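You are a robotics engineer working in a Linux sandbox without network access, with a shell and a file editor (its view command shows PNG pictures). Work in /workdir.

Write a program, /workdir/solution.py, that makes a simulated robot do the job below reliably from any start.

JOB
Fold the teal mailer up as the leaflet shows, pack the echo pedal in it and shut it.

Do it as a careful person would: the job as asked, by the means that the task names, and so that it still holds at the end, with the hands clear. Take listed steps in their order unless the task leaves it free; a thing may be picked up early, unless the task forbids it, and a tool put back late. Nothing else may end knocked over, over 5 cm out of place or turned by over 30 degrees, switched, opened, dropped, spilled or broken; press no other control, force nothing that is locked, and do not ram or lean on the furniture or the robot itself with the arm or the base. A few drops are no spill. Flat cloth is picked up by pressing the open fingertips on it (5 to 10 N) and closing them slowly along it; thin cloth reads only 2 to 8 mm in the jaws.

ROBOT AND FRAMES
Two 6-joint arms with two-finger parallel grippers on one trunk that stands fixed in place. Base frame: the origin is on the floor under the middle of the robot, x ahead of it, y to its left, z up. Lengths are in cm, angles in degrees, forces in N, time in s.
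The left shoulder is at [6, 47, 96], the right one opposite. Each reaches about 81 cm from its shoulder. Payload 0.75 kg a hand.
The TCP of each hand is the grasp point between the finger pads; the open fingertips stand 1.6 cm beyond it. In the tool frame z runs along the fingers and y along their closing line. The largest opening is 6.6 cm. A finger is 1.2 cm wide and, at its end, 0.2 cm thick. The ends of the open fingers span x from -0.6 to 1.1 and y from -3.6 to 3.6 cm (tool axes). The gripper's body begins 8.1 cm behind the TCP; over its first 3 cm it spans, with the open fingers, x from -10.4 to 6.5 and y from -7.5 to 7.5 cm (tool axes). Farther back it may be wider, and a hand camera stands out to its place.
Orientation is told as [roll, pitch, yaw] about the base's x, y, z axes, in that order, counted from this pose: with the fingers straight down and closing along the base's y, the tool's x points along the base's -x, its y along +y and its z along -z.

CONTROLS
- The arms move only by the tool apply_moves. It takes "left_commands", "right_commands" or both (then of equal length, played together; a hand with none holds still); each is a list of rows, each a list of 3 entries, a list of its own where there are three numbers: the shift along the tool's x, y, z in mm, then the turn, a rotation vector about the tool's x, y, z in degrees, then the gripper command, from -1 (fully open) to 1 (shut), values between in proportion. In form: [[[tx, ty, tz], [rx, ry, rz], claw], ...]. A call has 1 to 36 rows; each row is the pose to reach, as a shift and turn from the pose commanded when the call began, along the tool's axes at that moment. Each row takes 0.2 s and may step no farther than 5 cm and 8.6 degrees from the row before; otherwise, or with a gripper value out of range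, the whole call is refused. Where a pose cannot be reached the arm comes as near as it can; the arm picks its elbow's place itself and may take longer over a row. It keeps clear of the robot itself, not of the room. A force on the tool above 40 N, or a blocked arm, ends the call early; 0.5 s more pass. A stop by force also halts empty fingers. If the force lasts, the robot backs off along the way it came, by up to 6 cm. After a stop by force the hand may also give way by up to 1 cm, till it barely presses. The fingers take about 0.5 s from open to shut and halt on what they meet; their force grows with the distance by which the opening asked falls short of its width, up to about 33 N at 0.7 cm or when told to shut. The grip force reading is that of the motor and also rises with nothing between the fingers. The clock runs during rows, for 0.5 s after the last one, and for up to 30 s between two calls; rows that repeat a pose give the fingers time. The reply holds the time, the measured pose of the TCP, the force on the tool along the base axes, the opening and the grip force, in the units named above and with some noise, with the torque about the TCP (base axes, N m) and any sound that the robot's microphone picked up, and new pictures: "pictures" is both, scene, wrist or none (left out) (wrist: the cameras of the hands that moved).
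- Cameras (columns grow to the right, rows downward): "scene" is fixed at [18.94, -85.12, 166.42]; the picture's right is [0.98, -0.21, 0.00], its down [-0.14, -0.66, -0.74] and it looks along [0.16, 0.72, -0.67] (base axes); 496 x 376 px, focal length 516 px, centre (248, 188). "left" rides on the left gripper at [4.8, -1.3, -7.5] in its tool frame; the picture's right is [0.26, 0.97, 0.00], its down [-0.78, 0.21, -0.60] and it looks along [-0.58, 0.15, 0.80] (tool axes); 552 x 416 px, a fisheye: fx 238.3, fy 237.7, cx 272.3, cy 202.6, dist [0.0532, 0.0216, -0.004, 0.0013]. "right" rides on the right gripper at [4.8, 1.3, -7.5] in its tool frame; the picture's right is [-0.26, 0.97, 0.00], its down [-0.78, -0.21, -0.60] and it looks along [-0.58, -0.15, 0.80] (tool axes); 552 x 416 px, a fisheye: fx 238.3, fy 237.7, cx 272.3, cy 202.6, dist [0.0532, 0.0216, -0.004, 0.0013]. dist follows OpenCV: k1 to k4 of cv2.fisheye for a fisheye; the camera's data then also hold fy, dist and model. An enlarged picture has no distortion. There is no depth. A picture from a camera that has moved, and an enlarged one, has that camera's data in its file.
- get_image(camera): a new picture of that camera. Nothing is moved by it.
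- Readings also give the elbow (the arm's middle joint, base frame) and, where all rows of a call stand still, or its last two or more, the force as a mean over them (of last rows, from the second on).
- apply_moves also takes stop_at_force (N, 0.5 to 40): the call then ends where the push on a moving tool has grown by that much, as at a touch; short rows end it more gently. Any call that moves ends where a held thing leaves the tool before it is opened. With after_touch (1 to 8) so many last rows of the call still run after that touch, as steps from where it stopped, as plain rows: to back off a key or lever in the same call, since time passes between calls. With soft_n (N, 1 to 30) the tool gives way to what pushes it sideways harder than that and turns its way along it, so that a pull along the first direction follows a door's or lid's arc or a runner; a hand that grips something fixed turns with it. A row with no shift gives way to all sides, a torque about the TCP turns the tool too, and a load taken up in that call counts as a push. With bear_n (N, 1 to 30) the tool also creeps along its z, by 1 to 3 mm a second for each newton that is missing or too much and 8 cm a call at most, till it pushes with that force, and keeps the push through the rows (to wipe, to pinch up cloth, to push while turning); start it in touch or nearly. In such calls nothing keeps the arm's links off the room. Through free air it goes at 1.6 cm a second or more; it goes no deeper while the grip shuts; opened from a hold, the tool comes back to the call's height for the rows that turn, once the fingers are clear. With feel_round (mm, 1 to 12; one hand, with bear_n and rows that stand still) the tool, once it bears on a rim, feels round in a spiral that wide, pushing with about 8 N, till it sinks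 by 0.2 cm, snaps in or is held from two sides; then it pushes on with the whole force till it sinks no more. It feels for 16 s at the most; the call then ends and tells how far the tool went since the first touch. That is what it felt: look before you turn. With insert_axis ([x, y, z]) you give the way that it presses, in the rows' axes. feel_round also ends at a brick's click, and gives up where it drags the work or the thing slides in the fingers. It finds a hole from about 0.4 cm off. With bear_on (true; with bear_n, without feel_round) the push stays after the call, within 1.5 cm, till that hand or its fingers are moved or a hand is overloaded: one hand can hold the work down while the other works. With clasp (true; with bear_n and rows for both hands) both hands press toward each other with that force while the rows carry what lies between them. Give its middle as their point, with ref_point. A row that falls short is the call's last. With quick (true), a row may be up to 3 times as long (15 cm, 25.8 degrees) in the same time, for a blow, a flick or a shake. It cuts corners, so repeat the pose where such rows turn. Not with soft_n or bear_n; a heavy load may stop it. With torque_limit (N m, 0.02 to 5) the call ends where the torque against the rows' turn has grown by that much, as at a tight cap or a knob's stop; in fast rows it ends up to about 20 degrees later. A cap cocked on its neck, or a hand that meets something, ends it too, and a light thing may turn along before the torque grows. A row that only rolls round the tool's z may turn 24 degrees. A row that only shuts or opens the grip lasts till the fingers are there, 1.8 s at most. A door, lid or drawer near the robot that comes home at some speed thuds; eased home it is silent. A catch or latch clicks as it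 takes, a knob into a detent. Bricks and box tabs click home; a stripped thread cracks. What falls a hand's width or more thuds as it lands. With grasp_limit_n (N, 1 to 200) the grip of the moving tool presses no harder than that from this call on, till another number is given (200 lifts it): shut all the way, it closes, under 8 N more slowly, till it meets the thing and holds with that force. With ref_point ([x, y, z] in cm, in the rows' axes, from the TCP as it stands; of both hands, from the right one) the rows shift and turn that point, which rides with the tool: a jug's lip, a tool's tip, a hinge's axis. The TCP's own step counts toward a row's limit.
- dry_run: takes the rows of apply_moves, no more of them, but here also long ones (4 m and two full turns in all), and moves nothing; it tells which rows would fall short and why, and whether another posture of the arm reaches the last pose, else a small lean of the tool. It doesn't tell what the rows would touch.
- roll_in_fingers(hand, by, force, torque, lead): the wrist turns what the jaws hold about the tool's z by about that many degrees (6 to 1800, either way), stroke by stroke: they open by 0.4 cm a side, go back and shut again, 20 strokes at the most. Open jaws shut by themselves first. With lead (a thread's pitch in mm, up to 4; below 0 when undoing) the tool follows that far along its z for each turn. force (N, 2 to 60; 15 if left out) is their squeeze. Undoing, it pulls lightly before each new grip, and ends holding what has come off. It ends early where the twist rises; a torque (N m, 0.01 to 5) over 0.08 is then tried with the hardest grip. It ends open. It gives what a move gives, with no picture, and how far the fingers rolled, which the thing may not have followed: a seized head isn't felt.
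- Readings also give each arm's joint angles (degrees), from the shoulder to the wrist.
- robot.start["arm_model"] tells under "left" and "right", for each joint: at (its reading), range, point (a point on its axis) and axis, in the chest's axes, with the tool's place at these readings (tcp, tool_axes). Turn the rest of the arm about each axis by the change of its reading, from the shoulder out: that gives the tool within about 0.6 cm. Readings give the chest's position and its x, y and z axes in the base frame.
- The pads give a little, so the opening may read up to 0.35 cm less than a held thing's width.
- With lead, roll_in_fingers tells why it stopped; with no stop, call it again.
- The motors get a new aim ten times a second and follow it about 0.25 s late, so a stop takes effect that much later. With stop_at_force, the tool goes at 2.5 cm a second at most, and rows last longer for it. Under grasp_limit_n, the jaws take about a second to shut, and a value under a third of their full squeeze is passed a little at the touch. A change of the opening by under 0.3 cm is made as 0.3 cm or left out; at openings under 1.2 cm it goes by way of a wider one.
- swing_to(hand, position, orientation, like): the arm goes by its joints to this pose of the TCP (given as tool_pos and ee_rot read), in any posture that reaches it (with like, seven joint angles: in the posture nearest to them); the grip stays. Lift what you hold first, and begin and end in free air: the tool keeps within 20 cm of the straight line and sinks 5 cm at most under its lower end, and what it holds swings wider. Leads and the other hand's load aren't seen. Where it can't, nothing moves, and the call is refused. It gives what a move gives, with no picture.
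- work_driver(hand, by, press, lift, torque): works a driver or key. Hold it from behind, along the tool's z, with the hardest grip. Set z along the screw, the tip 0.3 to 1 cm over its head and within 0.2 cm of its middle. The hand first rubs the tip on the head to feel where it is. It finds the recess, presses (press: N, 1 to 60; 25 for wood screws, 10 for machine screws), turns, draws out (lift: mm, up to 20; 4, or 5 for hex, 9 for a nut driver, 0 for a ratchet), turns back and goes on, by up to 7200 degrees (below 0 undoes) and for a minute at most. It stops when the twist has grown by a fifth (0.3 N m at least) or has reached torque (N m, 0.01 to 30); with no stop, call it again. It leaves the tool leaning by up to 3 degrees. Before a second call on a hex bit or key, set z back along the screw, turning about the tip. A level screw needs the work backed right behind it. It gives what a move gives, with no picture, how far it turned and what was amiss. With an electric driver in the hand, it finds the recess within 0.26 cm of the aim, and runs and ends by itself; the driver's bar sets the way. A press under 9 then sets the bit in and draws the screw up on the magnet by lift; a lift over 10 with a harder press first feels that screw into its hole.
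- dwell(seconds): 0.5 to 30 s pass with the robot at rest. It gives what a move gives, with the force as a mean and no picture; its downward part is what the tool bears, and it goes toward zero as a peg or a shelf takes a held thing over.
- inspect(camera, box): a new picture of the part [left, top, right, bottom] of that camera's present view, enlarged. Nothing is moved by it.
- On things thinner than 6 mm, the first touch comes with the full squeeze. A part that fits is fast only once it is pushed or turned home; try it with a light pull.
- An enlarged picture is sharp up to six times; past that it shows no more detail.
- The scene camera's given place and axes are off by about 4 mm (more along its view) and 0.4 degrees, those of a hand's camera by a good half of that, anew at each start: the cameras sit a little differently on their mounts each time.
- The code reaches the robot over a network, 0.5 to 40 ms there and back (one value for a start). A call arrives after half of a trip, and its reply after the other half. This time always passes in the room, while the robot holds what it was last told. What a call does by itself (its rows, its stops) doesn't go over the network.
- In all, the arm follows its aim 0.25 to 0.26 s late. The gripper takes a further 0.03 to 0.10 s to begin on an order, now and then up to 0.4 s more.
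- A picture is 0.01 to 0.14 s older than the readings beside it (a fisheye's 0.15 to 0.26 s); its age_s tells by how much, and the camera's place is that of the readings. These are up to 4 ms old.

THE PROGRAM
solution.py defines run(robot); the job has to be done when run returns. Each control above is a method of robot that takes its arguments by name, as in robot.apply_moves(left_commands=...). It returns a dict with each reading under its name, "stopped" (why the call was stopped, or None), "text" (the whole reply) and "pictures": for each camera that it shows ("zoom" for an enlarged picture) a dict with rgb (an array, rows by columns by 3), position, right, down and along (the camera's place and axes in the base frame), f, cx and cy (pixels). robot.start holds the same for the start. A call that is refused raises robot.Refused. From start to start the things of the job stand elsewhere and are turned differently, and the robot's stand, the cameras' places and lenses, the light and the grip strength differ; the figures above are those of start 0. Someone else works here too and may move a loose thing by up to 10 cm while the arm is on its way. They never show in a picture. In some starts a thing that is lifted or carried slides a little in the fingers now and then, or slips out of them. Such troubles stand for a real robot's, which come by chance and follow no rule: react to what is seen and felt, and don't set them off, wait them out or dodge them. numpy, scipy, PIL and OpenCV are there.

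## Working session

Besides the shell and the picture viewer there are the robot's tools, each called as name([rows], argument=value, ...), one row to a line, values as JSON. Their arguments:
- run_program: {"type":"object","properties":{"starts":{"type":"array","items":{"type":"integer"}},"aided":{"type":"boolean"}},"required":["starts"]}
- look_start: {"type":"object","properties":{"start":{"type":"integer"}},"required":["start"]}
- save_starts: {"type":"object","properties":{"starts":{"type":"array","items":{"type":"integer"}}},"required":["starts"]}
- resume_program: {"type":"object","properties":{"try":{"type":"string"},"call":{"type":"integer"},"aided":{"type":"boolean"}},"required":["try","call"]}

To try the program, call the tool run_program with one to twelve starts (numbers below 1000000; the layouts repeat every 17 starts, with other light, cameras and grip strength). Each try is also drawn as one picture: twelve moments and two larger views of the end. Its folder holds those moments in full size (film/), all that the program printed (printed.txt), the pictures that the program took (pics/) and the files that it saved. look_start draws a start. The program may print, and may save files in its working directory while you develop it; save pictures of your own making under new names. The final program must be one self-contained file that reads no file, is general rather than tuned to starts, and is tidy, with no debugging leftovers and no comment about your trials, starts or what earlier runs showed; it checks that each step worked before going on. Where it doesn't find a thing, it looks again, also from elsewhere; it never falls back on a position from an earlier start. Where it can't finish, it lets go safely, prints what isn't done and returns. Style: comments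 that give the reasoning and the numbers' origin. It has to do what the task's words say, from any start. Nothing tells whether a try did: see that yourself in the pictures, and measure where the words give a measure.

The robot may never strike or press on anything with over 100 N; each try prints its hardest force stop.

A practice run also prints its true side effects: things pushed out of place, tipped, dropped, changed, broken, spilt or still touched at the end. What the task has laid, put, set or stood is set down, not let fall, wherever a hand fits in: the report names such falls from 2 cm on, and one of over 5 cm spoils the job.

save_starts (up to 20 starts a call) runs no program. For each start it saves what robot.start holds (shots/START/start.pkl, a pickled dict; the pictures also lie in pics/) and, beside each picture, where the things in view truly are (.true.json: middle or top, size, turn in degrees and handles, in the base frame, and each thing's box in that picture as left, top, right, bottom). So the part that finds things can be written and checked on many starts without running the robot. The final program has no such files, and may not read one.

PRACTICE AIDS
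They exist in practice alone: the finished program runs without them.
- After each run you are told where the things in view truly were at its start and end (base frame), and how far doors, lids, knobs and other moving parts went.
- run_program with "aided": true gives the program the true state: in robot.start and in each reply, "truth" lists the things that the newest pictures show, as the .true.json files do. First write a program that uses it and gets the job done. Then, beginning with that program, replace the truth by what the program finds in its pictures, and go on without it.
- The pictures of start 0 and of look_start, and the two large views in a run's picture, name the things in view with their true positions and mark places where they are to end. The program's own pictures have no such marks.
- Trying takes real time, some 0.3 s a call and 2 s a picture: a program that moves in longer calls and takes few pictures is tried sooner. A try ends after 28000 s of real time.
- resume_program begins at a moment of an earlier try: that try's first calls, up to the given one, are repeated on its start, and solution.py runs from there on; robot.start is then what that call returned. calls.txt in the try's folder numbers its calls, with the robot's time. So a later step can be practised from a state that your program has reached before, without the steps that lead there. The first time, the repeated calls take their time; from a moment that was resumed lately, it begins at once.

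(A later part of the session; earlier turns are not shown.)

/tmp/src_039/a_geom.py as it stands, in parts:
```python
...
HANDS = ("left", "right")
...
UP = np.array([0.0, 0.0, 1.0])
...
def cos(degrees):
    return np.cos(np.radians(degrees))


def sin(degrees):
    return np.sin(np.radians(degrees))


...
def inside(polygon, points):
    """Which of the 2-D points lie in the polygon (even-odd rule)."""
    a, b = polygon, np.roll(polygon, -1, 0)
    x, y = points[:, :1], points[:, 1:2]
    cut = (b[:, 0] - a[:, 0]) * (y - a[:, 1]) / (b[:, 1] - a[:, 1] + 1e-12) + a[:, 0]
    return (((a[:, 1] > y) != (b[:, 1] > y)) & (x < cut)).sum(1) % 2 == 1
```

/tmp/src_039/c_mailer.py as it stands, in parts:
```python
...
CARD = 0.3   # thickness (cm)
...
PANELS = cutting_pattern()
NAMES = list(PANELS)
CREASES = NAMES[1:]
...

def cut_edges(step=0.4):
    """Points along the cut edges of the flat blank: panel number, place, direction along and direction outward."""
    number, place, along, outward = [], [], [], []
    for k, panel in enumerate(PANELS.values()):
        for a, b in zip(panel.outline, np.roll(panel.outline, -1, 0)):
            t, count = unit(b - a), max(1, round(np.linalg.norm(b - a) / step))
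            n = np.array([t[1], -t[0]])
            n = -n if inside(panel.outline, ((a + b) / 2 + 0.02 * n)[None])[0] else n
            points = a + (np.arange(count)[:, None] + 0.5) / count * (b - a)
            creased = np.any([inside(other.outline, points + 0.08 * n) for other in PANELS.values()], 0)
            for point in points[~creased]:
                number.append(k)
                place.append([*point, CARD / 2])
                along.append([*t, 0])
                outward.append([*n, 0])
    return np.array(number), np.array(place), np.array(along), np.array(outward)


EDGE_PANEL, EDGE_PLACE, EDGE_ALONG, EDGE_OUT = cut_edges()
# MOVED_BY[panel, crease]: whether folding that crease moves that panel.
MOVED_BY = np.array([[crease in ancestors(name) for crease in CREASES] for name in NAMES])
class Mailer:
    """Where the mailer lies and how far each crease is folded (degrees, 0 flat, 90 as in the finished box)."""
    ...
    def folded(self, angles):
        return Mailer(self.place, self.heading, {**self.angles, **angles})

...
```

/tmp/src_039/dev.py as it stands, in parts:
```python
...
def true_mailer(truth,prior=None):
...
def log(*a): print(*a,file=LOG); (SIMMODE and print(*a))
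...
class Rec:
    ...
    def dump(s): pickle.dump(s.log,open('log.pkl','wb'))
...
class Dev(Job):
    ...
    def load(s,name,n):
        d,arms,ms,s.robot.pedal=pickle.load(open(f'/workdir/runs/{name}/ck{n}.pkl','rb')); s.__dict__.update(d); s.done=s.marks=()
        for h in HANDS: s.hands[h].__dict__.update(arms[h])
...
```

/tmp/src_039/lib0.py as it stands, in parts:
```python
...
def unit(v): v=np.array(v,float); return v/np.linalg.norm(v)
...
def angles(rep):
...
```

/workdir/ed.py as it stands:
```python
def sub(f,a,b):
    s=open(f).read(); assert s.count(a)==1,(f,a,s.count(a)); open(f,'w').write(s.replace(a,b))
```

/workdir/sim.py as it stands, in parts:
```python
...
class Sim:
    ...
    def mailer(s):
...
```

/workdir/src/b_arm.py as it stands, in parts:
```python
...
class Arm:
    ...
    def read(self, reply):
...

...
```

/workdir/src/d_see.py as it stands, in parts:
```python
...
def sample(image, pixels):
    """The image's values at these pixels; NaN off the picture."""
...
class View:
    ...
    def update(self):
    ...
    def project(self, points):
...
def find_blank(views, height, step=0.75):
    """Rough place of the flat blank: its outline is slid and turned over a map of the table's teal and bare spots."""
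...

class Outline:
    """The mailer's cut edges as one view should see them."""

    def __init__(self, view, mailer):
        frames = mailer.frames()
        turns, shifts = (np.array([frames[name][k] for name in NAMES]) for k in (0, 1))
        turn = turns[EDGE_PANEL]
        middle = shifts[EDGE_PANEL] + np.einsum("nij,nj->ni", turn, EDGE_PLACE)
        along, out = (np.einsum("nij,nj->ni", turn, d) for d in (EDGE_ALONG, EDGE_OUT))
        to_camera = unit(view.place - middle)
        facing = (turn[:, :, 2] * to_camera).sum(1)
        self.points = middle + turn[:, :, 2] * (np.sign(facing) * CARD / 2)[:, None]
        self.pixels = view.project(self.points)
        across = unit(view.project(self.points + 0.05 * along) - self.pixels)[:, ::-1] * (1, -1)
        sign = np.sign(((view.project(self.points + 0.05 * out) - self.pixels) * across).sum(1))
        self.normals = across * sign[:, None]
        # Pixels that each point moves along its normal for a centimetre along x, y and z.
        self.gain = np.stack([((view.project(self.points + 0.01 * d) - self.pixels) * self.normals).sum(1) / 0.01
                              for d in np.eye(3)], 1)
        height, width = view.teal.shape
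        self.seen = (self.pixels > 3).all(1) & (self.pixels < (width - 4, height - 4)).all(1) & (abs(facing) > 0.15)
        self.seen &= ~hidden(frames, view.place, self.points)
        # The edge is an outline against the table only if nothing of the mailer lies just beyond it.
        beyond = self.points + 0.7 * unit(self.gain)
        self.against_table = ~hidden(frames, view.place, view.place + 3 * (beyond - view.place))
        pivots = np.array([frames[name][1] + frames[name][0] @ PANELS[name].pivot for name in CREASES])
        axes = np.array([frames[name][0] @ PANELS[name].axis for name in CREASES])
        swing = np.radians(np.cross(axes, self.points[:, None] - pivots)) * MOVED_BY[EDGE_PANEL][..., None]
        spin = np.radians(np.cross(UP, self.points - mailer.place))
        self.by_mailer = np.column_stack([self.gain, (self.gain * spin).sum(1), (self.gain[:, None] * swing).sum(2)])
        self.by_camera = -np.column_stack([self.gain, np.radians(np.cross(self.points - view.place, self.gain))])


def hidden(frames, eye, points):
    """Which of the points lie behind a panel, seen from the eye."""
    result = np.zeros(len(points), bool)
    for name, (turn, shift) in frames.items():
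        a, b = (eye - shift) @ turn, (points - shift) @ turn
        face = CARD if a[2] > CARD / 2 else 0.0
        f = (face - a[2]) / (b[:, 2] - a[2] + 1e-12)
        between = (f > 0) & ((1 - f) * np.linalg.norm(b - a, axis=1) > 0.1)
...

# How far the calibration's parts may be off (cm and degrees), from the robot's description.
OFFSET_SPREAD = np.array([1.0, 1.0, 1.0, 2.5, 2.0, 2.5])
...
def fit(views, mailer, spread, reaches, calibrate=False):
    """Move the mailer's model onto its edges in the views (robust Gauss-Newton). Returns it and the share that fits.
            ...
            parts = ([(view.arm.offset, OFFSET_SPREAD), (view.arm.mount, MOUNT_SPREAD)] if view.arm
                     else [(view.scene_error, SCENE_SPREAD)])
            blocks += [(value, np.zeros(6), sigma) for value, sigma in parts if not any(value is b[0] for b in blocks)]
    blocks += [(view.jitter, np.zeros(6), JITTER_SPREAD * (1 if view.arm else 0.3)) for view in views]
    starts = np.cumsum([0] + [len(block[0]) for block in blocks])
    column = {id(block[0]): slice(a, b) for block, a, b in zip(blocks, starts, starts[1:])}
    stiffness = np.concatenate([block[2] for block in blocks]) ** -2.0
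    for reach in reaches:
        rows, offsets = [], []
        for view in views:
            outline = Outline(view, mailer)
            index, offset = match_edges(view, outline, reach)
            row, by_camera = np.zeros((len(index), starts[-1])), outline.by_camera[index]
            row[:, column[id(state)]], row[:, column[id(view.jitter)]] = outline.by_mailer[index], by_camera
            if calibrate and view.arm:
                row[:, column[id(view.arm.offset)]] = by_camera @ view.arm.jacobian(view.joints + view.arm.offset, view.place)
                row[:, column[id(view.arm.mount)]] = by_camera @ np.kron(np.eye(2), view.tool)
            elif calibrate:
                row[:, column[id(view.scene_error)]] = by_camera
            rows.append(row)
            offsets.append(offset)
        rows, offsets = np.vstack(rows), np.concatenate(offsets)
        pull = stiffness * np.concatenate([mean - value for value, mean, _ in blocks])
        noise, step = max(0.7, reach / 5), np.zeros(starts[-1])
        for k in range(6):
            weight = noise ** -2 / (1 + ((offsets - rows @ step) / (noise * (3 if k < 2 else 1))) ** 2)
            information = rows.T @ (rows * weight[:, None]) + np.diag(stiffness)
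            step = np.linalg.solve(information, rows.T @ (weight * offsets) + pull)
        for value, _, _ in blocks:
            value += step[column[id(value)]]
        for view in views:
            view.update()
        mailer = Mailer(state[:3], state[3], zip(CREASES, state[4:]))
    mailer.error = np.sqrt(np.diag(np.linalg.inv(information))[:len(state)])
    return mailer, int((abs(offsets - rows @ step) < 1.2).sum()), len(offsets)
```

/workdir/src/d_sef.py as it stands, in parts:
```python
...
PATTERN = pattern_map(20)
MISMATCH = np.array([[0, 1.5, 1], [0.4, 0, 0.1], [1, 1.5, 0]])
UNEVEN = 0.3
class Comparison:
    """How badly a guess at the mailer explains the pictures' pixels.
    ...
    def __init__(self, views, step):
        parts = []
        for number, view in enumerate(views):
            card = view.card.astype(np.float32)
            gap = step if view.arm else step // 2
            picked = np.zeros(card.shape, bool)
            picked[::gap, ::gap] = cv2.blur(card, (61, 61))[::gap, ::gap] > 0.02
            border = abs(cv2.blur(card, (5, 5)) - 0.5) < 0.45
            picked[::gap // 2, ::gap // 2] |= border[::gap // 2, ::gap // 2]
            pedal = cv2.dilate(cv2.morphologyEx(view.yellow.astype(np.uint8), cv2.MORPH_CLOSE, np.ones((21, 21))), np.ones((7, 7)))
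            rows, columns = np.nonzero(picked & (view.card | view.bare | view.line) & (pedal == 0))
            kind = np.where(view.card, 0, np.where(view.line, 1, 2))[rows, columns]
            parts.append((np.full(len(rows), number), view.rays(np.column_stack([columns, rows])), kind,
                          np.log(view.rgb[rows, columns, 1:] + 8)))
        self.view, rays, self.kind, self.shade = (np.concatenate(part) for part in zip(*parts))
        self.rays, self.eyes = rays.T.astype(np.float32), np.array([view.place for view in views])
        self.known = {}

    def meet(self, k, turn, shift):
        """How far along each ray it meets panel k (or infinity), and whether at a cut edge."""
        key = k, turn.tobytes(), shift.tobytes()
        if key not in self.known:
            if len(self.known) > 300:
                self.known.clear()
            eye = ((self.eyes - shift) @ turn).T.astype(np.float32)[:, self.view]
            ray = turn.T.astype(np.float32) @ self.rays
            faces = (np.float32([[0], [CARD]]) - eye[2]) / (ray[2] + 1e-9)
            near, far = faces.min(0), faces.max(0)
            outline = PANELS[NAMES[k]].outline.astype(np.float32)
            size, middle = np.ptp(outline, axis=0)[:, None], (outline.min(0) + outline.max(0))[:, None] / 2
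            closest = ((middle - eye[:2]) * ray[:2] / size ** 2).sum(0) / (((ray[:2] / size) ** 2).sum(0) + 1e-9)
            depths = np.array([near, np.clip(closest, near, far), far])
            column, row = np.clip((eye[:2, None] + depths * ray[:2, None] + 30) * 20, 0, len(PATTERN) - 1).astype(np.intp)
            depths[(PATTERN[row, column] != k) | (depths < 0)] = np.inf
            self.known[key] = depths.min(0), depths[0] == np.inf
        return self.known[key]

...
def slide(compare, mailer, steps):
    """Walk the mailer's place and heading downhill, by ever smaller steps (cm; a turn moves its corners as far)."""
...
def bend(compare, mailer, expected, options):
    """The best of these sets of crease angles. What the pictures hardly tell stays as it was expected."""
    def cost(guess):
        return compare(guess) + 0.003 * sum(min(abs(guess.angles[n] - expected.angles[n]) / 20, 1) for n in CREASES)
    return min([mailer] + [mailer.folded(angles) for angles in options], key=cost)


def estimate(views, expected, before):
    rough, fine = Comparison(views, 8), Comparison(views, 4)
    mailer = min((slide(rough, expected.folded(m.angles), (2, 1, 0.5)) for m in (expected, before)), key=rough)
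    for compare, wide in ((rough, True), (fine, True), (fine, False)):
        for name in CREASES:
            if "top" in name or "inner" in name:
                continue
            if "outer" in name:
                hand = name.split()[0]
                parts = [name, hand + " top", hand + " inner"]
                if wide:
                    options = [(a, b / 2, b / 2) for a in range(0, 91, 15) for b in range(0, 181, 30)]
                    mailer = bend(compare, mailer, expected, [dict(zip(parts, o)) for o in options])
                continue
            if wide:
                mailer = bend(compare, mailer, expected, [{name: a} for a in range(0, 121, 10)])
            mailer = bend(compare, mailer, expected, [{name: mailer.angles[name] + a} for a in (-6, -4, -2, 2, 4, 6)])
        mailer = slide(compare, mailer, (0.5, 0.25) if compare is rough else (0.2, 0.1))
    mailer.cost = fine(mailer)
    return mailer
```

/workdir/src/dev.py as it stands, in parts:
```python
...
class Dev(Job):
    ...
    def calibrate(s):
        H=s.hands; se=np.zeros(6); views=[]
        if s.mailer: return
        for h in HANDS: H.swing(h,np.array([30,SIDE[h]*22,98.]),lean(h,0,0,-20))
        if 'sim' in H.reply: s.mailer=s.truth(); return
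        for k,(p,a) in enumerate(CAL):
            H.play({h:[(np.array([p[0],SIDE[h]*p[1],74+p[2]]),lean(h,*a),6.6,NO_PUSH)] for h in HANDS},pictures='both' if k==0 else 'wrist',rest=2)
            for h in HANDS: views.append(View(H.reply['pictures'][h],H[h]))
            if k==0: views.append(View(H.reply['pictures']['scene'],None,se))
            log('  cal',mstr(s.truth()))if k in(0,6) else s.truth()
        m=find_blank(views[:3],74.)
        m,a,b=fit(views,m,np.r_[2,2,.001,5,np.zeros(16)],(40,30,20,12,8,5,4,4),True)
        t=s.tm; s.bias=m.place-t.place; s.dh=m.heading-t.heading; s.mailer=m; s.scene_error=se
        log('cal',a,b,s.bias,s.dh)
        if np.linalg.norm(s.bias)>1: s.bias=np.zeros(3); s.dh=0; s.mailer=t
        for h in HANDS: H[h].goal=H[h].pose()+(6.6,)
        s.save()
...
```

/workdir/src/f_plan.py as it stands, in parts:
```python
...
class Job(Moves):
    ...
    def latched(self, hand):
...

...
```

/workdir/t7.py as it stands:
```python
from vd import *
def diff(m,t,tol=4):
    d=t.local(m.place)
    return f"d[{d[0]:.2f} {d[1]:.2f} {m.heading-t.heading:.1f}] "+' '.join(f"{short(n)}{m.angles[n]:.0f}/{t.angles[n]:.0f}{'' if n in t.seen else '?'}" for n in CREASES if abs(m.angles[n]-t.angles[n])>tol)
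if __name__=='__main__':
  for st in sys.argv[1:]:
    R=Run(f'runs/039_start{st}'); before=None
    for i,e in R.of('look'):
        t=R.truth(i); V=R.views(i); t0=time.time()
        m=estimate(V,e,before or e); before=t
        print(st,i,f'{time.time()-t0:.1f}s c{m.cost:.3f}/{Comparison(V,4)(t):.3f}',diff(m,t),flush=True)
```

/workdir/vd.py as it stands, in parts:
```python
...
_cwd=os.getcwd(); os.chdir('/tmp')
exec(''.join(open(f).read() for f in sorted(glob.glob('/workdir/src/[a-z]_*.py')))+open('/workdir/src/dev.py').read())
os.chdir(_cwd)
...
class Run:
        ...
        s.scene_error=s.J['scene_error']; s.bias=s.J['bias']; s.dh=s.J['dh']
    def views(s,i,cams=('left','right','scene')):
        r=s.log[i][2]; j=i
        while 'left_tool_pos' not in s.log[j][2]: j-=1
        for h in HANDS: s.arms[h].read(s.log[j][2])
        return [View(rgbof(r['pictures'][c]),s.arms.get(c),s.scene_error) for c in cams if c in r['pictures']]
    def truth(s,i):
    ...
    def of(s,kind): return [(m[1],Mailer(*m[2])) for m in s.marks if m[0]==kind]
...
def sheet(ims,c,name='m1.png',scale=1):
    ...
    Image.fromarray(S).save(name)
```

```bash
cd /workdir && python3 - <<'E'
from ed import sub
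C='src/c_mailer.py'
s=open(C).read()
a=s.index('def cut_edges'); b=s.index('# MOVED_BY')
s=s[:a]+'''def edges(step=0.4):
    """Points along the flat blank's cut edges and creases: panel number, place, direction along, direction outward,
    and whether it is the crease on which that panel hangs."""
    found = []
    for k, panel in enumerate(PANELS.values()):
        for a, b in zip(panel.outline, np.roll(panel.outline, -1, 0)):
            t, count = unit(b - a), max(1, round(np.linalg.norm(b - a) / step))
            n = np.array([t[1], -t[0]])
            n = -n if inside(panel.outline, ((a + b) / 2 + 0.02 * n)[None])[0] else n
            points = a + (np.arange(count)[:, None] + 0.5) / count * (b - a)
            touching = {name: inside(other.outline, points + 0.08 * n) for name, other in PANELS.items()}
            crease = touching.get(panel.parent, np.zeros(count, bool))
            found += [(k, [*points[i], CARD / 2], [*t, 0], [*n, 0], crease[i])
                      for i in np.flatnonzero(crease | ~np.any(list(touching.values()), 0))]
    return map(np.array, zip(*found))


def pattern_map():
    """The flat blank as a raster of panel numbers (-1 beside it and in the four slots), 60 cm square, 20 dots a cm."""
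    raster = np.full((1200, 1200), -1, np.int16)
    slot = np.array([(1.95, 8.95), (4.3, 8.95), (4.3, 9.55), (1.95, 9.55)])
    shapes = [(k, panel.outline) for k, panel in enumerate(PANELS.values())]
    for k, outline in shapes + [(-1, slot * signs) for signs in itertools.product((1, -1), repeat=2)]:
        cv2.fillPoly(raster, [np.round(16 * ((outline + 30) * 20 - 0.5)).astype(np.int32)], k, shift=4)
    return raster


def panel_at(u, v):
    return PATTERN[tuple(np.clip((x + 30) * 20, 0, len(PATTERN) - 1).astype(np.intp) for x in (v, u))]


PATTERN = pattern_map()
EDGE_PANEL, EDGE_PLACE, EDGE_ALONG, EDGE_OUT, EDGE_CREASE = edges()
PARENT = np.array([NAMES.index(panel.parent or "base") for panel in PANELS.values()])
'''+s[b:]
open(C,'w').write(s)

D='src/d_see.py'
s=open(D).read()
a=s.index('class Outline'); b=s.index('# How far the calibration')
s=s[:a]+'''class Outline:
    """The mailer's cut edges and folds as one view should see them."""

    def __init__(self, view, mailer):
        frames = mailer.frames()
        turns, shifts = (np.array([frames[name][k] for name in NAMES]) for k in (0, 1))
        turn, normal, parent = turns[EDGE_PANEL], turns[EDGE_PANEL, :, 2], turns[PARENT[EDGE_PANEL], :, 2]
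        middle = shifts[EDGE_PANEL] + np.einsum("nij,nj->ni", turn, EDGE_PLACE)
        along, out = (np.einsum("nij,nj->ni", turn, d) for d in (EDGE_ALONG, EDGE_OUT))
        to_camera = unit(view.place - middle)
        facing, parent_facing = (normal * to_camera).sum(1), (parent * to_camera).sum(1)
        # What shows of a cut edge is the rim of the face that is turned to the camera; of a fold, its hollow or its back.
        hollow = np.where((facing > 0) & (parent_facing > 0), 1.0, -1.0)[:, None]
        self.points = middle + CARD / 2 * np.where(EDGE_CREASE[:, None], hollow * unit(normal + parent),
                                                   np.sign(facing)[:, None] * normal)
        self.pixels = view.project(self.points)
        across = unit(view.project(self.points + 0.05 * along) - self.pixels)[:, ::-1] * (1, -1)
        outward = np.where(EDGE_CREASE[:, None], -(normal + parent), out)
        sign = np.sign(((view.project(self.points + 0.05 * outward) - self.pixels) * across).sum(1))
        self.normals = across * sign[:, None]
        # Pixels that each point moves along its normal for a centimetre along x, y and z.
        self.gain = np.stack([((view.project(self.points + 0.01 * d) - self.pixels) * self.normals).sum(1) / 0.01
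                              for d in np.eye(3)], 1)
        height, width = view.teal.shape
        self.seen = (self.pixels > 3).all(1) & (self.pixels < (width - 4, height - 4)).all(1)
        self.seen &= ~hidden(turns, shifts, view.place, self.points + 0.35 * to_camera)
        # An edge stands against the background only if nothing of the mailer lies just beyond it.
        beyond = self.points + 0.6 * unit(self.gain)
        self.free = ~hidden(turns, shifts, view.place, view.place + 3 * (beyond - view.place))
        self.seen &= np.where(EDGE_CREASE, (normal * parent).sum(1) < cos(30), abs(facing) > FACING)
        pivots = np.array([frames[name][1] + frames[name][0] @ PANELS[name].pivot for name in CREASES])
        axes = np.array([frames[name][0] @ PANELS[name].axis for name in CREASES])
        swing = np.radians(np.cross(axes, self.points[:, None] - pivots)) * MOVED_BY[EDGE_PANEL][..., None]
        spin = np.radians(np.cross(UP, self.points - mailer.place))
        self.by_mailer = np.column_stack([self.gain, (self.gain * spin).sum(1), (self.gain[:, None] * swing).sum(2)])
        self.by_camera = -np.column_stack([self.gain, np.radians(np.cross(self.points - view.place, self.gain))])


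FACING = 0.05


def hidden(turns, shifts, eye, points):
    """Which of the points lie behind a panel, seen from the eye."""
    a, b = (eye - shifts)[:, None] @ turns, (points - shifts[:, None]) @ turns
    f = (np.where(a[..., 2] > CARD / 2, CARD, 0.0) - a[..., 2]) / (b[..., 2] - a[..., 2] + 1e-12)
    u, v, _ = np.moveaxis(a + f[..., None] * (b - a), -1, 0)
    return ((f > 0) & (f < 1) & (panel_at(u, v) == np.arange(len(NAMES))[:, None])).any(0)


def match_edges(view, outline, reach):
    """For the outline's points: how many pixels outward the picture's edge lies, and which points found one."""
    index = np.flatnonzero(outline.seen)
    steps = np.arange(-reach - 4, reach + 4.1, 0.5)
    rgb = sample(view.rgb, outline.pixels[index, None] + steps[:, None] * outline.normals[index, None])
    teal, bright = rgb[..., 1] - rgb[..., 0], rgb.mean(-1)
    card = teal / (bright + 15) > 0.18
    # Table, leaflet and cut edges are all redder than the card; a fold between two faces is a step in shade.
    change = rgb[:, 10:-6] - rgb[:, 6:-10]
    shade = (EDGE_CREASE & ~outline.free)[index, None]
    strength = np.nan_to_num(np.where(shade, abs(change[..., 1:].sum(-1)), EV(change)))
    fits = card[:, 2:-14] & np.where(shade, card[:, 16:], ~outline.free[index, None] | (~card[:, 16:] & (bright[:, 16:] > 60)))
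    score = np.where(fits, strength, 0) * np.exp(-0.5 * (steps[8:-8] / reach) ** 2)
    best, around = score.argmax(1), np.arange(-4, 5)
    near = np.take_along_axis(strength, np.clip(best[:, None] + around, 0, strength.shape[1] - 1), 1)
    weight = np.maximum(near - 0.5 * near[:, 4:5], 0)
    offset = steps[8:-8][best] + 0.5 * (weight * around).sum(1) / (weight.sum(1) + 1e-9)
    found = score.max(1, initial=0) > 10
    return index[found], offset[found]


def EV(change):
    return change[..., 0] - 0.5 * change[..., 1]


'''+s[b:]
open(D,'w').write(s)
F='src/d_sef.py'
s=open(F).read()
s='\n\n'+s[s.index('MISMATCH = '):]
s=s.replace('''            column, row = np.clip((eye[:2, None] + depths * ray[:2, None] + 30) * 20, 0, len(PATTERN) - 1).astype(np.intp)
            depths[(PATTERN[row, column] != k) | (depths < 0)] = np.inf
''','''            depths[(panel_at(*eye[:2, None] + depths * ray[:2, None]) != k) | (depths < 0)] = np.inf
''').replace('[1, 1.5, 0]])','[1, 0.3, 0]])')
open(F,'w').write(s)
E
cat > t11.py <<'E'
# edge residuals at truth, per edge kind and evidence type
from vd import *
import vd
D=[]
for st in (0,3,5,8,11,14):
    R=Run(f'runs/039_start{st}')
    for i,e in R.of('look')[::2]: D.append((st,R.truth(i),R.views(i)))
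for name,ev in (('R',lambda c:c[...,0]),('R-.5G',lambda c:c[...,0]-.5*c[...,1]),('R-G',lambda c:2*(c[...,0]-c[...,1]))):
    vd.EV=ev; out=collections.defaultdict(list); tot=collections.Counter()
    for st,t,V in D:
        for v in V[:2]:
            o=Outline(v,t); idx,off=match_edges(v,o,4); flat=o.points[:,2]<74.5
            kind=lambda j:('fold' if EDGE_CREASE[j] else 'cut')+('free' if o.free[j] else 'in')+('low' if flat[j] else 'hi')
            for j,x in zip(idx,off): out[st,kind(j)].append(x)
            for j in np.flatnonzero(o.seen): tot[st,kind(j)]+=1
    print(name)
    for k in sorted({k for _,k in out}): print(' ',k.ljust(12),'  '.join(f"{np.median(out[st,k]):5.2f}±{1.48*np.median(abs(out[st,k]-np.median(out[st,k]))):.2f}({len(out[st,k])/tot[st,k]:.2f})" for st in (0,3,5,8,11,14) if out[st,k]),tot[0,k])
E
python3 t11.py
```

```text
R
  cutfreehi     0.19±0.83(0.50)   0.19±1.17(0.43)   0.40±0.98(0.49)   0.54±1.72(0.47)   0.47±1.06(0.45)   0.53±1.13(0.48) 2821
  cutfreelow   -0.04±0.64(0.87)   0.04±0.99(0.89)   0.20±0.64(0.88)  -0.36±0.99(0.88)   0.04±0.75(0.91)   0.28±1.18(0.91) 2132
  cutinhi      -0.55±0.66(0.69)  -0.66±0.74(0.73)  -0.33±0.81(0.69)  -0.15±1.33(0.70)  -0.51±1.08(0.73)  -0.47±0.97(0.75) 1559
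  cutinlow     -0.61±0.97(0.78)  -0.48±1.21(0.81)  -0.65±0.96(0.80)  -0.51±1.30(0.82)  -0.79±1.11(0.74)   0.02±1.30(0.82) 784
  foldfreehi    0.12±1.32(0.88)  -0.02±1.90(0.85)   0.26±1.41(0.85)   0.67±2.17(0.89)   0.25±1.43(0.86)   0.49±1.93(0.90) 854
  foldfreelow  -0.23±0.47(0.97)   0.01±0.44(0.97)  -0.32±0.30(0.95)  -0.40±1.57(0.94)  -0.18±0.57(0.97)   0.51±0.67(0.98) 421
  foldinhi     -0.04±0.59(0.79)  -0.09±0.86(0.70)   0.08±0.85(0.74)   0.26±1.78(0.72)  -0.03±0.76(0.67)   0.10±1.28(0.82) 876
  foldinlow    -0.29±0.40(1.00)  -0.52±0.53(0.99)   0.08±0.36(0.99)   0.84±0.64(1.00)  -0.04±0.59(1.00)  -0.94±0.65(1.00) 624
R-.5G
  cutfreehi     0.09±0.76(0.50)   0.07±1.11(0.43)   0.31±0.93(0.49)   0.47±1.68(0.47)   0.36±0.98(0.45)   0.41±1.09(0.48) 2821
  cutfreelow   -0.09±0.58(0.87)  -0.01±0.85(0.89)   0.14±0.56(0.88)  -0.44±0.99(0.88)  -0.02±0.70(0.92)   0.22±1.11(0.91) 2132
  cutinhi      -0.70±0.63(0.59)  -0.78±0.68(0.62)  -0.44±0.80(0.58)  -0.20±1.46(0.63)  -0.79±1.06(0.59)  -0.68±0.86(0.62) 1559
  cutinlow     -1.01±0.78(0.61)  -0.94±0.86(0.55)  -0.87±0.78(0.64)  -0.90±1.27(0.75)  -1.14±1.06(0.54)  -0.57±1.37(0.56) 784
  foldfreehi    0.11±1.28(0.88)   0.05±1.96(0.85)   0.24±1.48(0.85)   0.50±2.21(0.89)   0.27±1.39(0.84)   0.36±1.76(0.89) 854
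  foldfreelow  -0.32±0.48(0.96)  -0.08±0.46(0.97)  -0.38±0.29(0.96)  -0.50±1.49(0.94)  -0.26±0.58(0.96)   0.47±0.64(0.98) 421
  foldinhi     -0.04±0.59(0.79)  -0.09±0.86(0.70)   0.08±0.85(0.74)   0.26±1.78(0.72)  -0.03±0.76(0.67)   0.10±1.28(0.82) 876
  foldinlow    -0.29±0.40(1.00)  -0.52±0.53(0.99)   0.08±0.36(0.99)   0.84±0.64(1.00)  -0.04±0.59(1.00)  -0.94±0.65(1.00) 624
R-G
  cutfreehi    -0.24±0.70(0.51)  -0.32±1.02(0.44)  -0.04±0.80(0.50)  -0.12±1.56(0.48)  -0.08±0.76(0.46)   0.01±1.02(0.49) 2821
  cutfreelow   -0.14±0.53(0.87)  -0.05±0.71(0.89)   0.02±0.50(0.88)  -0.57±1.04(0.89)  -0.08±0.60(0.92)   0.02±0.97(0.92) 2132
  cutinhi      -0.99±0.76(0.58)  -1.04±0.74(0.61)  -0.82±0.86(0.59)  -0.76±1.92(0.61)  -1.24±1.02(0.61)  -0.93±0.93(0.63) 1559
  cutinlow     -1.15±0.67(0.69)  -1.21±0.75(0.63)  -1.13±0.67(0.68)  -1.10±1.31(0.63)  -1.18±1.00(0.68)  -1.06±1.31(0.61) 784
  foldfreehi   -0.12±1.08(0.89)  -0.02±2.21(0.86)   0.16±1.68(0.86)   0.03±2.26(0.89)   0.25±2.06(0.86)   0.10±1.35(0.90) 854
  foldfreelow  -0.60±0.51(0.97)  -0.39±0.50(0.97)  -0.66±0.24(0.97)  -0.86±1.35(0.95)  -0.67±0.58(0.97)   0.24±0.68(0.98) 421
  foldinhi     -0.04±0.59(0.79)  -0.09±0.86(0.70)   0.08±0.85(0.74)   0.26±1.78(0.72)  -0.03±0.76(0.67)   0.10±1.28(0.82) 876
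  foldinlow    -0.29±0.40(1.00)  -0.52±0.53(0.99)   0.08±0.36(0.99)   0.84±0.64(1.00)  -0.04±0.59(1.00)  -0.94±0.65(1.00) 624
```

```bash
cd /workdir && python3 - <<'E'
from ed import sub
D='src/d_see.py'
sub(D,'''def EV(change):
    return change[..., 0] - 0.5 * change[..., 1]


''','')
sub(D,'EV(change)','change[..., 0] - 0.5 * change[..., 1]')
sub(D,'''FACING = 0.05


''','')
sub(D,'FACING','0.05')
sub(D,'''        rows, offsets = [], []
        for view in views:
            outline = Outline(view, mailer)
            index, offset = match_edges(view, outline, reach)
''','''        rows, offsets, sought = [], [], []
        for view in views:
            outline = Outline(view, mailer)
            index, offset, count = match_edges(view, outline, reach)
            sought.append(count)
''')
sub(D,'''        rows, offsets = np.vstack(rows), np.concatenate(offsets)
''','''        owner = np.repeat(range(len(views)), [len(offset) for offset in offsets])
        rows, offsets = np.vstack(rows), np.concatenate(offsets)
''')
sub(D,'''    mailer.error = np.sqrt(np.diag(np.linalg.inv(information))[:len(state)])
    return mailer, int((abs(offsets - rows @ step) < 1.2).sum()), len(offsets)
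''','''    return mailer, np.bincount(owner, abs(offsets - rows @ step) < 1.5, len(views)), np.array(sought)
''')
sub(D,'''    return index[found], offset[found]
''','''    # Where an arm's dark body covers the spot or lies behind it, no edge was to be expected.
    clear = (card | (bright > 60))[:, len(steps) // 2 + np.array([-8, 8])].all(1)
    return index[found], offset[found], (found | clear).sum()
''')
F='src/d_sef.py'
s=open(F).read()
s=s[:s.index('def estimate')]+'''def latched(mailer, hand):
    outer, top, inner = (mailer.angles[f"{hand} {part}"] for part in ("outer", "top", "inner"))
    return outer > 80 and top + inner > 160


def shapes(mailer, name):
    """The angles at which a crease may rest; a side wall's three creases are tried together."""
    hand, _, part = name.partition(" ")
    if part == "outer":
        return [{name: a, hand + " top": b / 2, hand + " inner": b / 2} for a in range(0, 91, 15) for b in range(0, 181, 30)]
    if part in ("top", "inner") or "ear" in part and latched(mailer, hand):
        return []
    most = {"lid": 182 - mailer.angles["back"], "front": 92, "back": 92, "flap": 100}.get(name, 120)
    return [{name: a} for a in np.arange(most, -5, -7.5)]


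def estimate(views, expected, before):
    compare = Comparison(views, STEP)
    mailer = min((slide(compare, expected.folded(m.angles), (2, 1, 0.5)) for m in (expected, before)), key=compare)
    for _ in range(3):
        mailer, found, sought = fit(views, mailer, freedom(mailer), (10, 6, 4, 3))
        last = mailer
        for name in CREASES:
            mailer = bend(compare, mailer, expected, shapes(mailer, name))
        if mailer is last:
            break
        mailer = slide(compare, mailer, (0.5,))
    mailer.cost, mailer.found, mailer.sought = compare(mailer), found, sought
    return mailer


def freedom(mailer):
    def spread(name):
        hand, _, part = name.partition(" ")
        if part and part != "wing" and latched(mailer, hand):
            return 0.5
        return 2.0 if abs(mailer.angles[name]) < 3 else 6.0
    return np.array([1.0, 1.0, 0.0, 4.0] + [spread(name) for name in CREASES])


STEP = 6
'''
s=s.replace('''            gap = step if view.arm else step // 2
''','''            gap = step
''')
open(F,'w').write(s)
sub('src/dev.py','''m,a,b=fit(views,m,np.r_[2,2,.001,5,np.zeros(16)],(40,30,20,12,8,5,4,4),True)''','''m,a,b=fit(views,m,np.r_[2,2,.001,5,np.zeros(16)],(40,30,20,12,8,5,4,4),True); a,b=a.sum(),b.sum()''')
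E
cat > t12.py <<'E'
# recalibrate offline
from vd import *
for st in sys.argv[1:]:
    R=Run(f'runs/039_start{st}'); old={h:(R.arms[h].offset.copy(),R.arms[h].mount.copy()) for h in HANDS}
    for h in HANDS: R.arms[h].offset,R.arms[h].mount=np.zeros(6),np.zeros(6)
    R.scene_error=np.zeros(6); V=[v for i in range(3,10) for v in R.views(i)]; t0=time.time()
    m=find_blank(V[:3],74.); m,a,b=fit(V,m,np.r_[2,2,.001,5,np.zeros(16)],(40,30,20,12,8,5,4,4),True)
    t=true_mailer(R.log[3][2]['truth']); print(st,f'{time.time()-t0:.1f}s',R.bias[:2],'->',(m.place-t.place)[:2],round(m.heading-t.heading,2),int(a.sum()),(a/b).min().round(2),*[f"{h[0]}{R.arms[h].offset-old[h][0]}" for h in HANDS])
    pickle.dump(({h:(R.arms[h].offset,R.arms[h].mount) for h in HANDS},R.scene_error,m.place-t.place,m.heading-t.heading),open(R.d+'/recal.pkl','wb'))
E
python3 t12.py 0 3 5 7 > /tmp/a.txt & python3 t12.py 8 11 14 16; wait; cat /tmp/a.txt
python3 - <<'E'
from ed import sub
sub('/workdir/vd.py',"    def views(s,","""        if os.path.exists(d+'/recal.pkl') and 't12' not in sys.argv[0]:
            c,s.scene_error,s.bias,s.dh=pickle.load(open(d+'/recal.pkl','rb'))
            for h in HANDS: s.arms[h].offset,s.arms[h].mount=c[h]
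    def views(s,""")
sub('/workdir/t7.py',"c{m.cost:.3f}/{Comparison(V,4)(t):.3f}'","{(m.found/m.sought).round(2)}'")
E
python3 t7.py 8 > /tmp/a.txt & python3 t7.py 11; wait; cat /tmp/a.txt
```

```text
8 4.4s [-0.51 -0.18] -> [-0.57 -0.16] -0.35 4504 0.78 l[ 0.06 -0.18  0.12 -0.01 -0.    0.03] r[ 0.08  0.06 -0.09 -0.02  0.07  0.14]
11 5.5s [ 0.41 -0.  ] -> [0.32 0.11] 0.1 4022 0.78 l[-0.01 -0.18  0.21  0.03  0.04  0.12] r[ 0.19  0.08 -0.12  0.01  0.03  0.06]
14 3.7s [ 0.28 -0.1 ] -> [ 0.19 -0.08] 0.49 4511 0.82 l[ 0.09 -0.18  0.15  0.01 -0.01  0.11] r[ 0.13 -0.06  0.04 -0.01  0.01  0.11]
16 5.8s [ 0.97 -0.1 ] -> [ 0.87 -0.15] -0.15 4784 0.78 l[ 0.09 -0.   -0.05  0.03  0.05  0.03] r[ 0.06 -0.07  0.07  0.02  0.03  0.07]
0 4.6s [0.16 0.03] -> [ 0.09 -0.07] -0.2 4801 0.79 l[ 0.17  0.06 -0.1   0.01  0.02  0.14] r[ 0.06 -0.24  0.2  -0.05  0.    0.05]
3 6.1s [0.13 0.29] -> [0.03 0.29] 0.6 4909 0.79 l[ 0.08 -0.12  0.08  0.01  0.01  0.06] r[ 0.1  -0.03  0.03  0.01  0.03  0.08]
5 3.5s [-0.21  0.12] -> [-0.33  0.06] 0.05 4764 0.82 l[ 0.12  0.02 -0.04  0.04  0.04  0.09] r[ 0.07 -0.1   0.1   0.01  0.04  0.1 ]
7 5.9s [-0.36 -0.1 ] -> [-0.41 -0.09] -0.13 4925 0.89 l[ 0.07  0.03 -0.04 -0.01  0.04  0.05] r[ 0.08 -0.   -0.01 -0.    0.03  0.1 ]
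11 17 3.7s [0.91 0.83 0.98] d[-0.05 0.02 0.1] 
11 43 3.5s [0.9  0.81 0.78] d[-0.08 -0.04 0.0] 
11 51 3.6s [0.85 0.84 0.89] d[-0.01 0.00 0.0] 
11 77 3.4s [0.77 0.72 0.9 ] d[-0.02 -0.03 -0.0] r.fe0/-6 r.wg8/0
11 85 3.3s [0.86 0.8  0.63] d[-0.03 -0.03 -0.1] r.be0/-6
11 108 3.4s [0.87 0.76 0.78] d[-0.04 -0.06 0.0] r.fe0/-6 r.be0/-6
11 131 3.6s [0.82 0.77 0.72] d[-0.06 -0.07 -0.1] 
11 139 3.7s [0.71 0.73 0.89] d[-0.08 -0.05 -0.0] 
11 173 3.3s [0.77 0.64 0.64] d[-0.07 -0.11 0.1] l.fe83/90? l.be84/90?
11 202 2.5s [0.67 0.69 0.65] d[-0.02 -0.09 0.1] r.fe84/90? r.be85/90 r.wg8/0
11 217 3.3s [0.68 0.7  0.64] d[-0.00 -0.12 0.1] r.wg8/0
11 230 3.0s [0.64 0.68 0.63] d[-0.07 -0.11 0.1] r.wg8/0
11 243 3.2s [0.64 0.66 0.64] d[-0.02 -0.09 0.2] 
11 253 3.4s [0.67 0.67 0.67] d[0.04 -0.07 0.3] 
11 259 2.6s [0.67 0.67 0.65] d[0.03 -0.10 0.1] 
11 278 2.3s [0.69 0.76 0.72] d[-0.10 -0.10 -0.0] 
8 17 3.4s [0.87 0.9  0.93] d[0.07 0.05 0.1] 
8 43 3.6s [0.91 0.94 0.84] d[0.02 0.00 0.0] 
8 51 3.3s [0.86 0.9  0.76] d[0.11 -0.05 0.1] l.be8/3
8 77 3.4s [0.78 0.74 0.7 ] d[0.12 -0.06 0.0] r.fe0/-6
8 85 3.5s [0.74 0.8  0.72] d[0.18 -0.15 0.1] r.fe0/-6
8 108 3.4s [0.87 0.82 0.88] d[0.11 -0.10 0.1] r.fe0/-6 r.be-11/-5
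8 131 3.8s [0.89 0.86 0.91] d[0.12 -0.10 -0.0] 
8 139 3.4s [0.87 0.88 0.84] d[0.05 -0.03 -0.0] 
8 173 2.9s [0.81 0.8  0.65] d[0.11 -0.12 -0.0] l.fe84/90? l.be85/90?
8 202 3.2s [0.73 0.72 0.69] d[0.07 -0.09 0.1] r.W90/86 r.fe85/90? r.be84/90?
8 217 3.3s [0.68 0.76 0.68] d[0.11 -0.13 0.1] r.W90/86
8 230 3.5s [0.68 0.77 0.69] d[0.07 -0.12 0.3] r.W90/86
8 243 3.1s [0.63 0.72 0.69] d[0.12 -0.12 0.2] r.W90/86
8 253 2.7s [0.68 0.72 0.7 ] d[0.11 -0.11 0.0] r.W90/86
8 259 3.3s [0.66 0.73 0.71] d[0.13 -0.08 0.2] r.W90/86
8 278 2.5s [0.66 0.74 0.52] d[-0.01 -0.04 0.0] flap95/89 r.W90/86
```

```bash
cd /workdir && python3 - <<'E'
from ed import sub
F='src/d_sef.py'
sub(F,'''    return min([mailer] + [mailer.folded(angles) for angles in options], key=cost)
''','''    best = min([mailer] + [mailer.folded(angles) for angles in options], key=cost)
    return best if max(abs(best.angles[n] - mailer.angles[n]) for n in CREASES) > 11 else mailer
''')
sub('t7.py',"        print(st,i,","        if ']' in diff(m,t,6)[-2:] and np.linalg.norm(m.place-t.place)<.25 and abs(m.heading-t.heading)<.7 and (m.found[:2].sum()/m.sought[:2].sum())>.6: continue\n        print(st,i,")
sub('t7.py',"diff(m,t),flush","diff(m,t,6),flush")
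E
python3 t7.py 0 3 5 16 > /tmp/a.txt & python3 t7.py 7 14 11; wait; cat /tmp/a.txt
```

```text
7 108 1.9s [0.81 0.85 0.83] d[0.02 -0.04 0.0] r.fe9/-7
7 211 1.8s [0.74 0.66 0.61] d[0.03 -0.08 -0.2] front82/90 l.fe84/90?
7 261 1.9s [0.85 0.71 0.64] d[-0.02 -0.07 -0.1] r.W17/28 r.I20/8
7 296 0.8s [0.74 0.68 0.65] d[-0.03 -0.11 -0.0] r.be82/90?
7 311 3.6s [0.17 0.16 0.2 ] d[1.96 3.82 8.4] back2/85? lid148/1 l.wg78/1 r.O15/90 r.W30/88? r.I30/91?
7 317 2.6s [0.24 0.35 0.19] d[3.91 -0.07 0.8] back2/85? lid164/1 flap62/-0 l.W-3/88? l.I-2/91 l.wg22/1 r.W3/88? r.I3/91 r.fe100/90? r.be134/90?
7 322 3.6s [0.28 0.25 0.23] d[3.82 -0.06 -0.0] front84/91 back5/85? lid175/0 l.W0/88? l.I0/91 r.W0/88? r.I0/92 r.fe82/90? r.be120/90?
7 330 3.4s [0.17 0.08 0.18] d[4.31 -1.31 -28.7] front37/91 back10/85? lid131/0 l.O27/90 l.W101/88? l.I98/91 l.be-10/90? l.wg82/1 r.O75/90 r.wg-7/-0
14 173 2.9s [0.8  0.73 0.77] d[-0.02 0.11 -0.1] l.W91/84
14 202 1.4s [0.7  0.7  0.69] d[-0.00 0.10 -0.1] r.W90/84 r.fe83/90?
11 108 1.3s [0.81 0.77 0.71] d[-0.05 -0.07 0.0] r.fe6/-6
11 278 0.9s [0.69 0.77 0.74] d[-0.11 -0.11 -0.1] l.wg86/92
0 90 1.2s [0.66 0.77 0.74] d[-0.14 -0.01 0.2] l.fe7/0
0 121 1.7s [0.81 0.76 0.84] d[-0.01 -0.02 0.1] r.fe5/-6
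3 77 1.2s [0.63 0.65 0.68] d[-0.05 0.05 0.0] r.fe-0/-7
5 99 1.8s [0.77 0.74 0.88] d[0.02 0.00 -0.1] r.fe4/-5
5 130 1.8s [0.82 0.82 0.8 ] d[0.00 0.01 -0.2] r.fe5/-5
```

```bash
cd /workdir && cat > t13.py <<'E'
from vd import *
from t7 import diff
rng=np.random.default_rng(int(sys.argv[1])); n=bad=0
for st in sys.argv[1:]:
    R=Run(f'runs/039_start{st}'); L=R.of('look'); T=[R.truth(i) for i,e in L]
    for k,(i,e) in enumerate(L):
        t=T[k]; V=R.views(i); a=rng.uniform(0,360); r=rng.uniform(4,11)
        ang=L[min(k+1,len(L)-1)][1].angles if rng.random()<.5 else e.angles   # expected may be a step ahead
        before=T[max(k-1,0)] if ang is e.angles else t
        p=Mailer(t.place+(r*cos(a),r*sin(a),0),t.heading+rng.uniform(-30,30),ang)
        m=estimate(V,p,before); n+=1; q=m.found[:2].sum()/m.sought[:2].sum()
        if ']' in diff(m,t,12)[-2:] and np.linalg.norm(m.place-t.place)<.3 and abs(m.heading-t.heading)<.8 and q>.55: continue
        print(st,i,f'r{r:.0f} q{q:.2f}',diff(m,t,12),flush=True)
print(n)
E
python3 t13.py 0 3 8 > /tmp/a.txt & python3 t13.py 5 14 11; wait; cat /tmp/a.txt
```

```text
50
0 121 r7 q0.79 d[-0.01 -0.02 0.1] r.fe6/-6
49
```

```bash
cd /workdir && cat > t14.py <<'E'
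from vd import *
rng=np.random.default_rng(1)
for st in sys.argv[1:]:
    R=Run(f'runs/039_start{st}')
    for i,e in R.of('confirm'):
        t=R.truth(i); V=R.views(i); out=[]
        for r in (0,1,2,5):
            a=rng.uniform(0,360); p=Mailer(t.place+(r*cos(a),r*sin(a),0),t.heading,t.angles)
            for v in V: v.jitter[:]=0; v.update()
            m,f,s=fit(V,p,freedom(p),(8,5,3)); out.append(f"{r}: d{np.linalg.norm(m.place-p.place):.2f} h{m.heading-p.heading:.1f} q{f.sum()/s.sum():.2f}"+(f" {f.astype(int)}" if r==0 else ''))
        print(st,i,' | '.join(out))
E
python3 t14.py 8 > /tmp/a.txt & python3 t14.py 11; wait; cat /tmp/a.txt
```

```text
11 11 0: d0.01 h-0.0 q0.84 [233 200 282] | 1: d0.99 h-0.0 q0.84 | 2: d2.00 h-0.0 q0.84 | 5: d1.24 h-0.4 q0.07
11 20 0: d0.03 h-0.0 q0.89 [427 196 356] | 1: d0.98 h-0.0 q0.89 | 2: d2.03 h-0.0 q0.89 | 5: d1.01 h0.8 q0.09
11 45 0: d0.02 h0.0 q0.90 [302 280 362] | 1: d1.02 h0.0 q0.89 | 2: d1.99 h0.0 q0.89 | 5: d1.41 h-0.1 q0.13
11 54 0: d0.03 h-0.1 q0.86 [396 267 380] | 1: d1.03 h-0.1 q0.86 | 2: d1.97 h-0.1 q0.86 | 5: d0.44 h0.3 q0.14
11 79 0: d0.02 h-0.0 q0.87 [274 380 367] | 1: d0.99 h-0.0 q0.87 | 2: d1.98 h-0.0 q0.87 | 5: d4.71 h-0.1 q0.70
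11 88 0: d0.03 h-0.1 q0.78 [346 296  69] | 1: d0.99 h-0.1 q0.78 | 2: d0.65 h0.4 q0.24 | 5: d0.41 h-0.3 q0.11
11 111 0: d0.11 h-0.0 q0.80 [324 377 162] | 1: d0.91 h-0.0 q0.80 | 2: d1.85 h-0.6 q0.43 | 5: d4.89 h-0.1 q0.59
11 133 0: d0.05 h-0.0 q0.78 [318 324 208] | 1: d0.97 h-0.0 q0.78 | 2: d1.29 h0.1 q0.34 | 5: d0.67 h3.6 q0.14
11 142 0: d0.07 h-0.1 q0.80 [386 210 246] | 1: d0.93 h-0.1 q0.80 | 2: d1.96 h-0.1 q0.79 | 5: d0.91 h-1.0 q0.10
11 176 0: d0.15 h0.2 q0.71 [175 327 273] | 1: d0.93 h0.2 q0.71 | 2: d0.46 h0.6 q0.26 | 5: d1.39 h1.5 q0.13
11 219 0: d0.12 h-0.1 q0.64 [301 148 245] | 1: d1.01 h-0.1 q0.64 | 2: d1.86 h-0.0 q0.57 | 5: d1.41 h0.1 q0.23
11 232 0: d0.16 h0.2 q0.68 [181 288 327] | 1: d0.87 h0.2 q0.68 | 2: d0.76 h0.4 q0.41 | 5: d0.42 h-0.4 q0.22
11 246 0: d0.14 h0.2 q0.69 [205 273 363] | 1: d0.97 h0.2 q0.69 | 2: d1.87 h0.2 q0.69 | 5: d1.35 h-0.4 q0.22
11 255 0: d0.09 h0.1 q0.69 [235 253 272] | 1: d0.51 h0.2 q0.45 | 2: d2.07 h0.1 q0.70 | 5: d0.73 h1.8 q0.06
11 262 0: d0.09 h0.1 q0.69 [ 75 185 364] | 1: d0.95 h0.1 q0.70 | 2: d1.68 h0.1 q0.56 | 5: d1.24 h0.1 q0.12
8 11 0: d0.03 h0.0 q0.77 [221 214 351] | 1: d0.97 h0.0 q0.77 | 2: d1.99 h0.0 q0.77 | 5: d1.64 h-1.6 q0.06
8 20 0: d0.10 h0.1 q0.89 [420 202 370] | 1: d1.08 h0.1 q0.89 | 2: d1.96 h0.1 q0.89 | 5: d1.15 h0.4 q0.07
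8 45 0: d0.07 h0.1 q0.87 [244 300 314] | 1: d0.96 h0.1 q0.87 | 2: d2.05 h0.1 q0.87 | 5: d1.58 h-0.2 q0.13
8 54 0: d0.11 h0.0 q0.76 [375 267 306] | 1: d0.94 h0.0 q0.76 | 2: d2.07 h0.0 q0.76 | 5: d0.53 h0.1 q0.13
8 79 0: d0.13 h0.1 q0.85 [249 414 337] | 1: d1.10 h0.1 q0.85 | 2: d1.96 h0.1 q0.85 | 5: d4.41 h-0.3 q0.51
8 88 0: d0.15 h0.0 q0.83 [355 334 277] | 1: d1.11 h0.0 q0.83 | 2: d2.11 h0.1 q0.70 | 5: d0.51 h-2.3 q0.13
8 111 0: d0.18 h0.2 q0.86 [328 431 301] | 1: d0.93 h0.2 q0.86 | 2: d2.12 h0.1 q0.85 | 5: d3.38 h-0.0 q0.43
8 133 0: d0.14 h0.0 q0.86 [326 351 311] | 1: d0.86 h0.0 q0.86 | 2: d1.87 h-0.1 q0.59 | 5: d0.71 h1.4 q0.13
8 142 0: d0.10 h-0.0 q0.87 [408 295 349] | 1: d0.96 h-0.0 q0.87 | 2: d2.05 h-0.1 q0.87 | 5: d1.19 h-3.1 q0.12
8 176 0: d0.15 h0.1 q0.78 [214 347 312] | 1: d1.04 h0.1 q0.78 | 2: d1.81 h0.2 q0.51 | 5: d1.63 h4.3 q0.17
8 219 0: d0.14 h-0.1 q0.67 [290 157 213] | 1: d0.86 h-0.1 q0.67 | 2: d2.01 h-0.1 q0.68 | 5: d1.70 h0.0 q0.22
8 232 0: d0.12 h0.3 q0.70 [187 359 293] | 1: d1.01 h0.3 q0.70 | 2: d2.00 h0.2 q0.61 | 5: d0.22 h0.1 q0.22
8 246 0: d0.13 h0.2 q0.69 [210 304 301] | 1: d0.88 h0.2 q0.69 | 2: d1.87 h0.2 q0.69 | 5: d0.92 h0.1 q0.18
8 255 0: d0.09 h-0.0 q0.70 [242 262 292] | 1: d0.36 h-0.0 q0.46 | 2: d2.07 h-0.1 q0.69 | 5: d0.36 h-0.1 q0.09
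8 262 0: d0.11 h0.1 q0.67 [ 80 188 280] | 1: d0.92 h0.1 q0.67 | 2: d1.71 h0.4 q0.56 | 5: d1.24 h0.9 q0.14
```

```bash
cd /workdir && cat > t15.py <<'E'
from vd import *
ims=[];ks=[]
for st in (0,3,5,8,11,14):
    R=Run(f'runs/039_start{st}'); P=R.of('pedal'); i0,i1=P[0][0],P[1][0]
    t=[x for x in R.log[i0][2]['truth'] if x['name']=='echo pedal'][0]
    if st==0: print(t)
    j=R.of('look')[-2][0]; tb=[x for x in R.log[j][2]['truth'] if x['name']=='echo pedal'][0]
    for v,c in [(v,t['centre']) for v in R.views(i0,('right','scene'))+R.views(i1)]+[(v,tb['centre']) for v in R.views(j,('left','right'))]:
        p=v.project(np.array(c)+R.bias); w=45 if not v.arm else 75; x,y=np.clip(p-w,0,None).astype(int)
        y_=(v.rgb[...,:2].min(-1)-v.rgb[...,2])/(v.bright+15)
        k=np.where(y_[...,None]>.5,(255,255,0),np.where(y_[...,None]>.35,(200,100,0),np.where(y_[...,None]>.25,(100,0,0),(0,0,0)))).astype(np.uint8)
        ims+=[cv2.resize(a[y:y+2*w,x:x+2*w],(160,160)) for a in (v.rgb.astype(np.uint8),k)]
sheet(ims,10,'m1.png')
E
python3 t15.py
```

```text
{'name': 'echo pedal', 'centre': [58.2, -22.6, 76.1], 'size': [4.4, 9.4, 4.3], 'yaw': 115.0, 'tilt': 0, 'foot_top_z': [74.0, 78.3]}
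```

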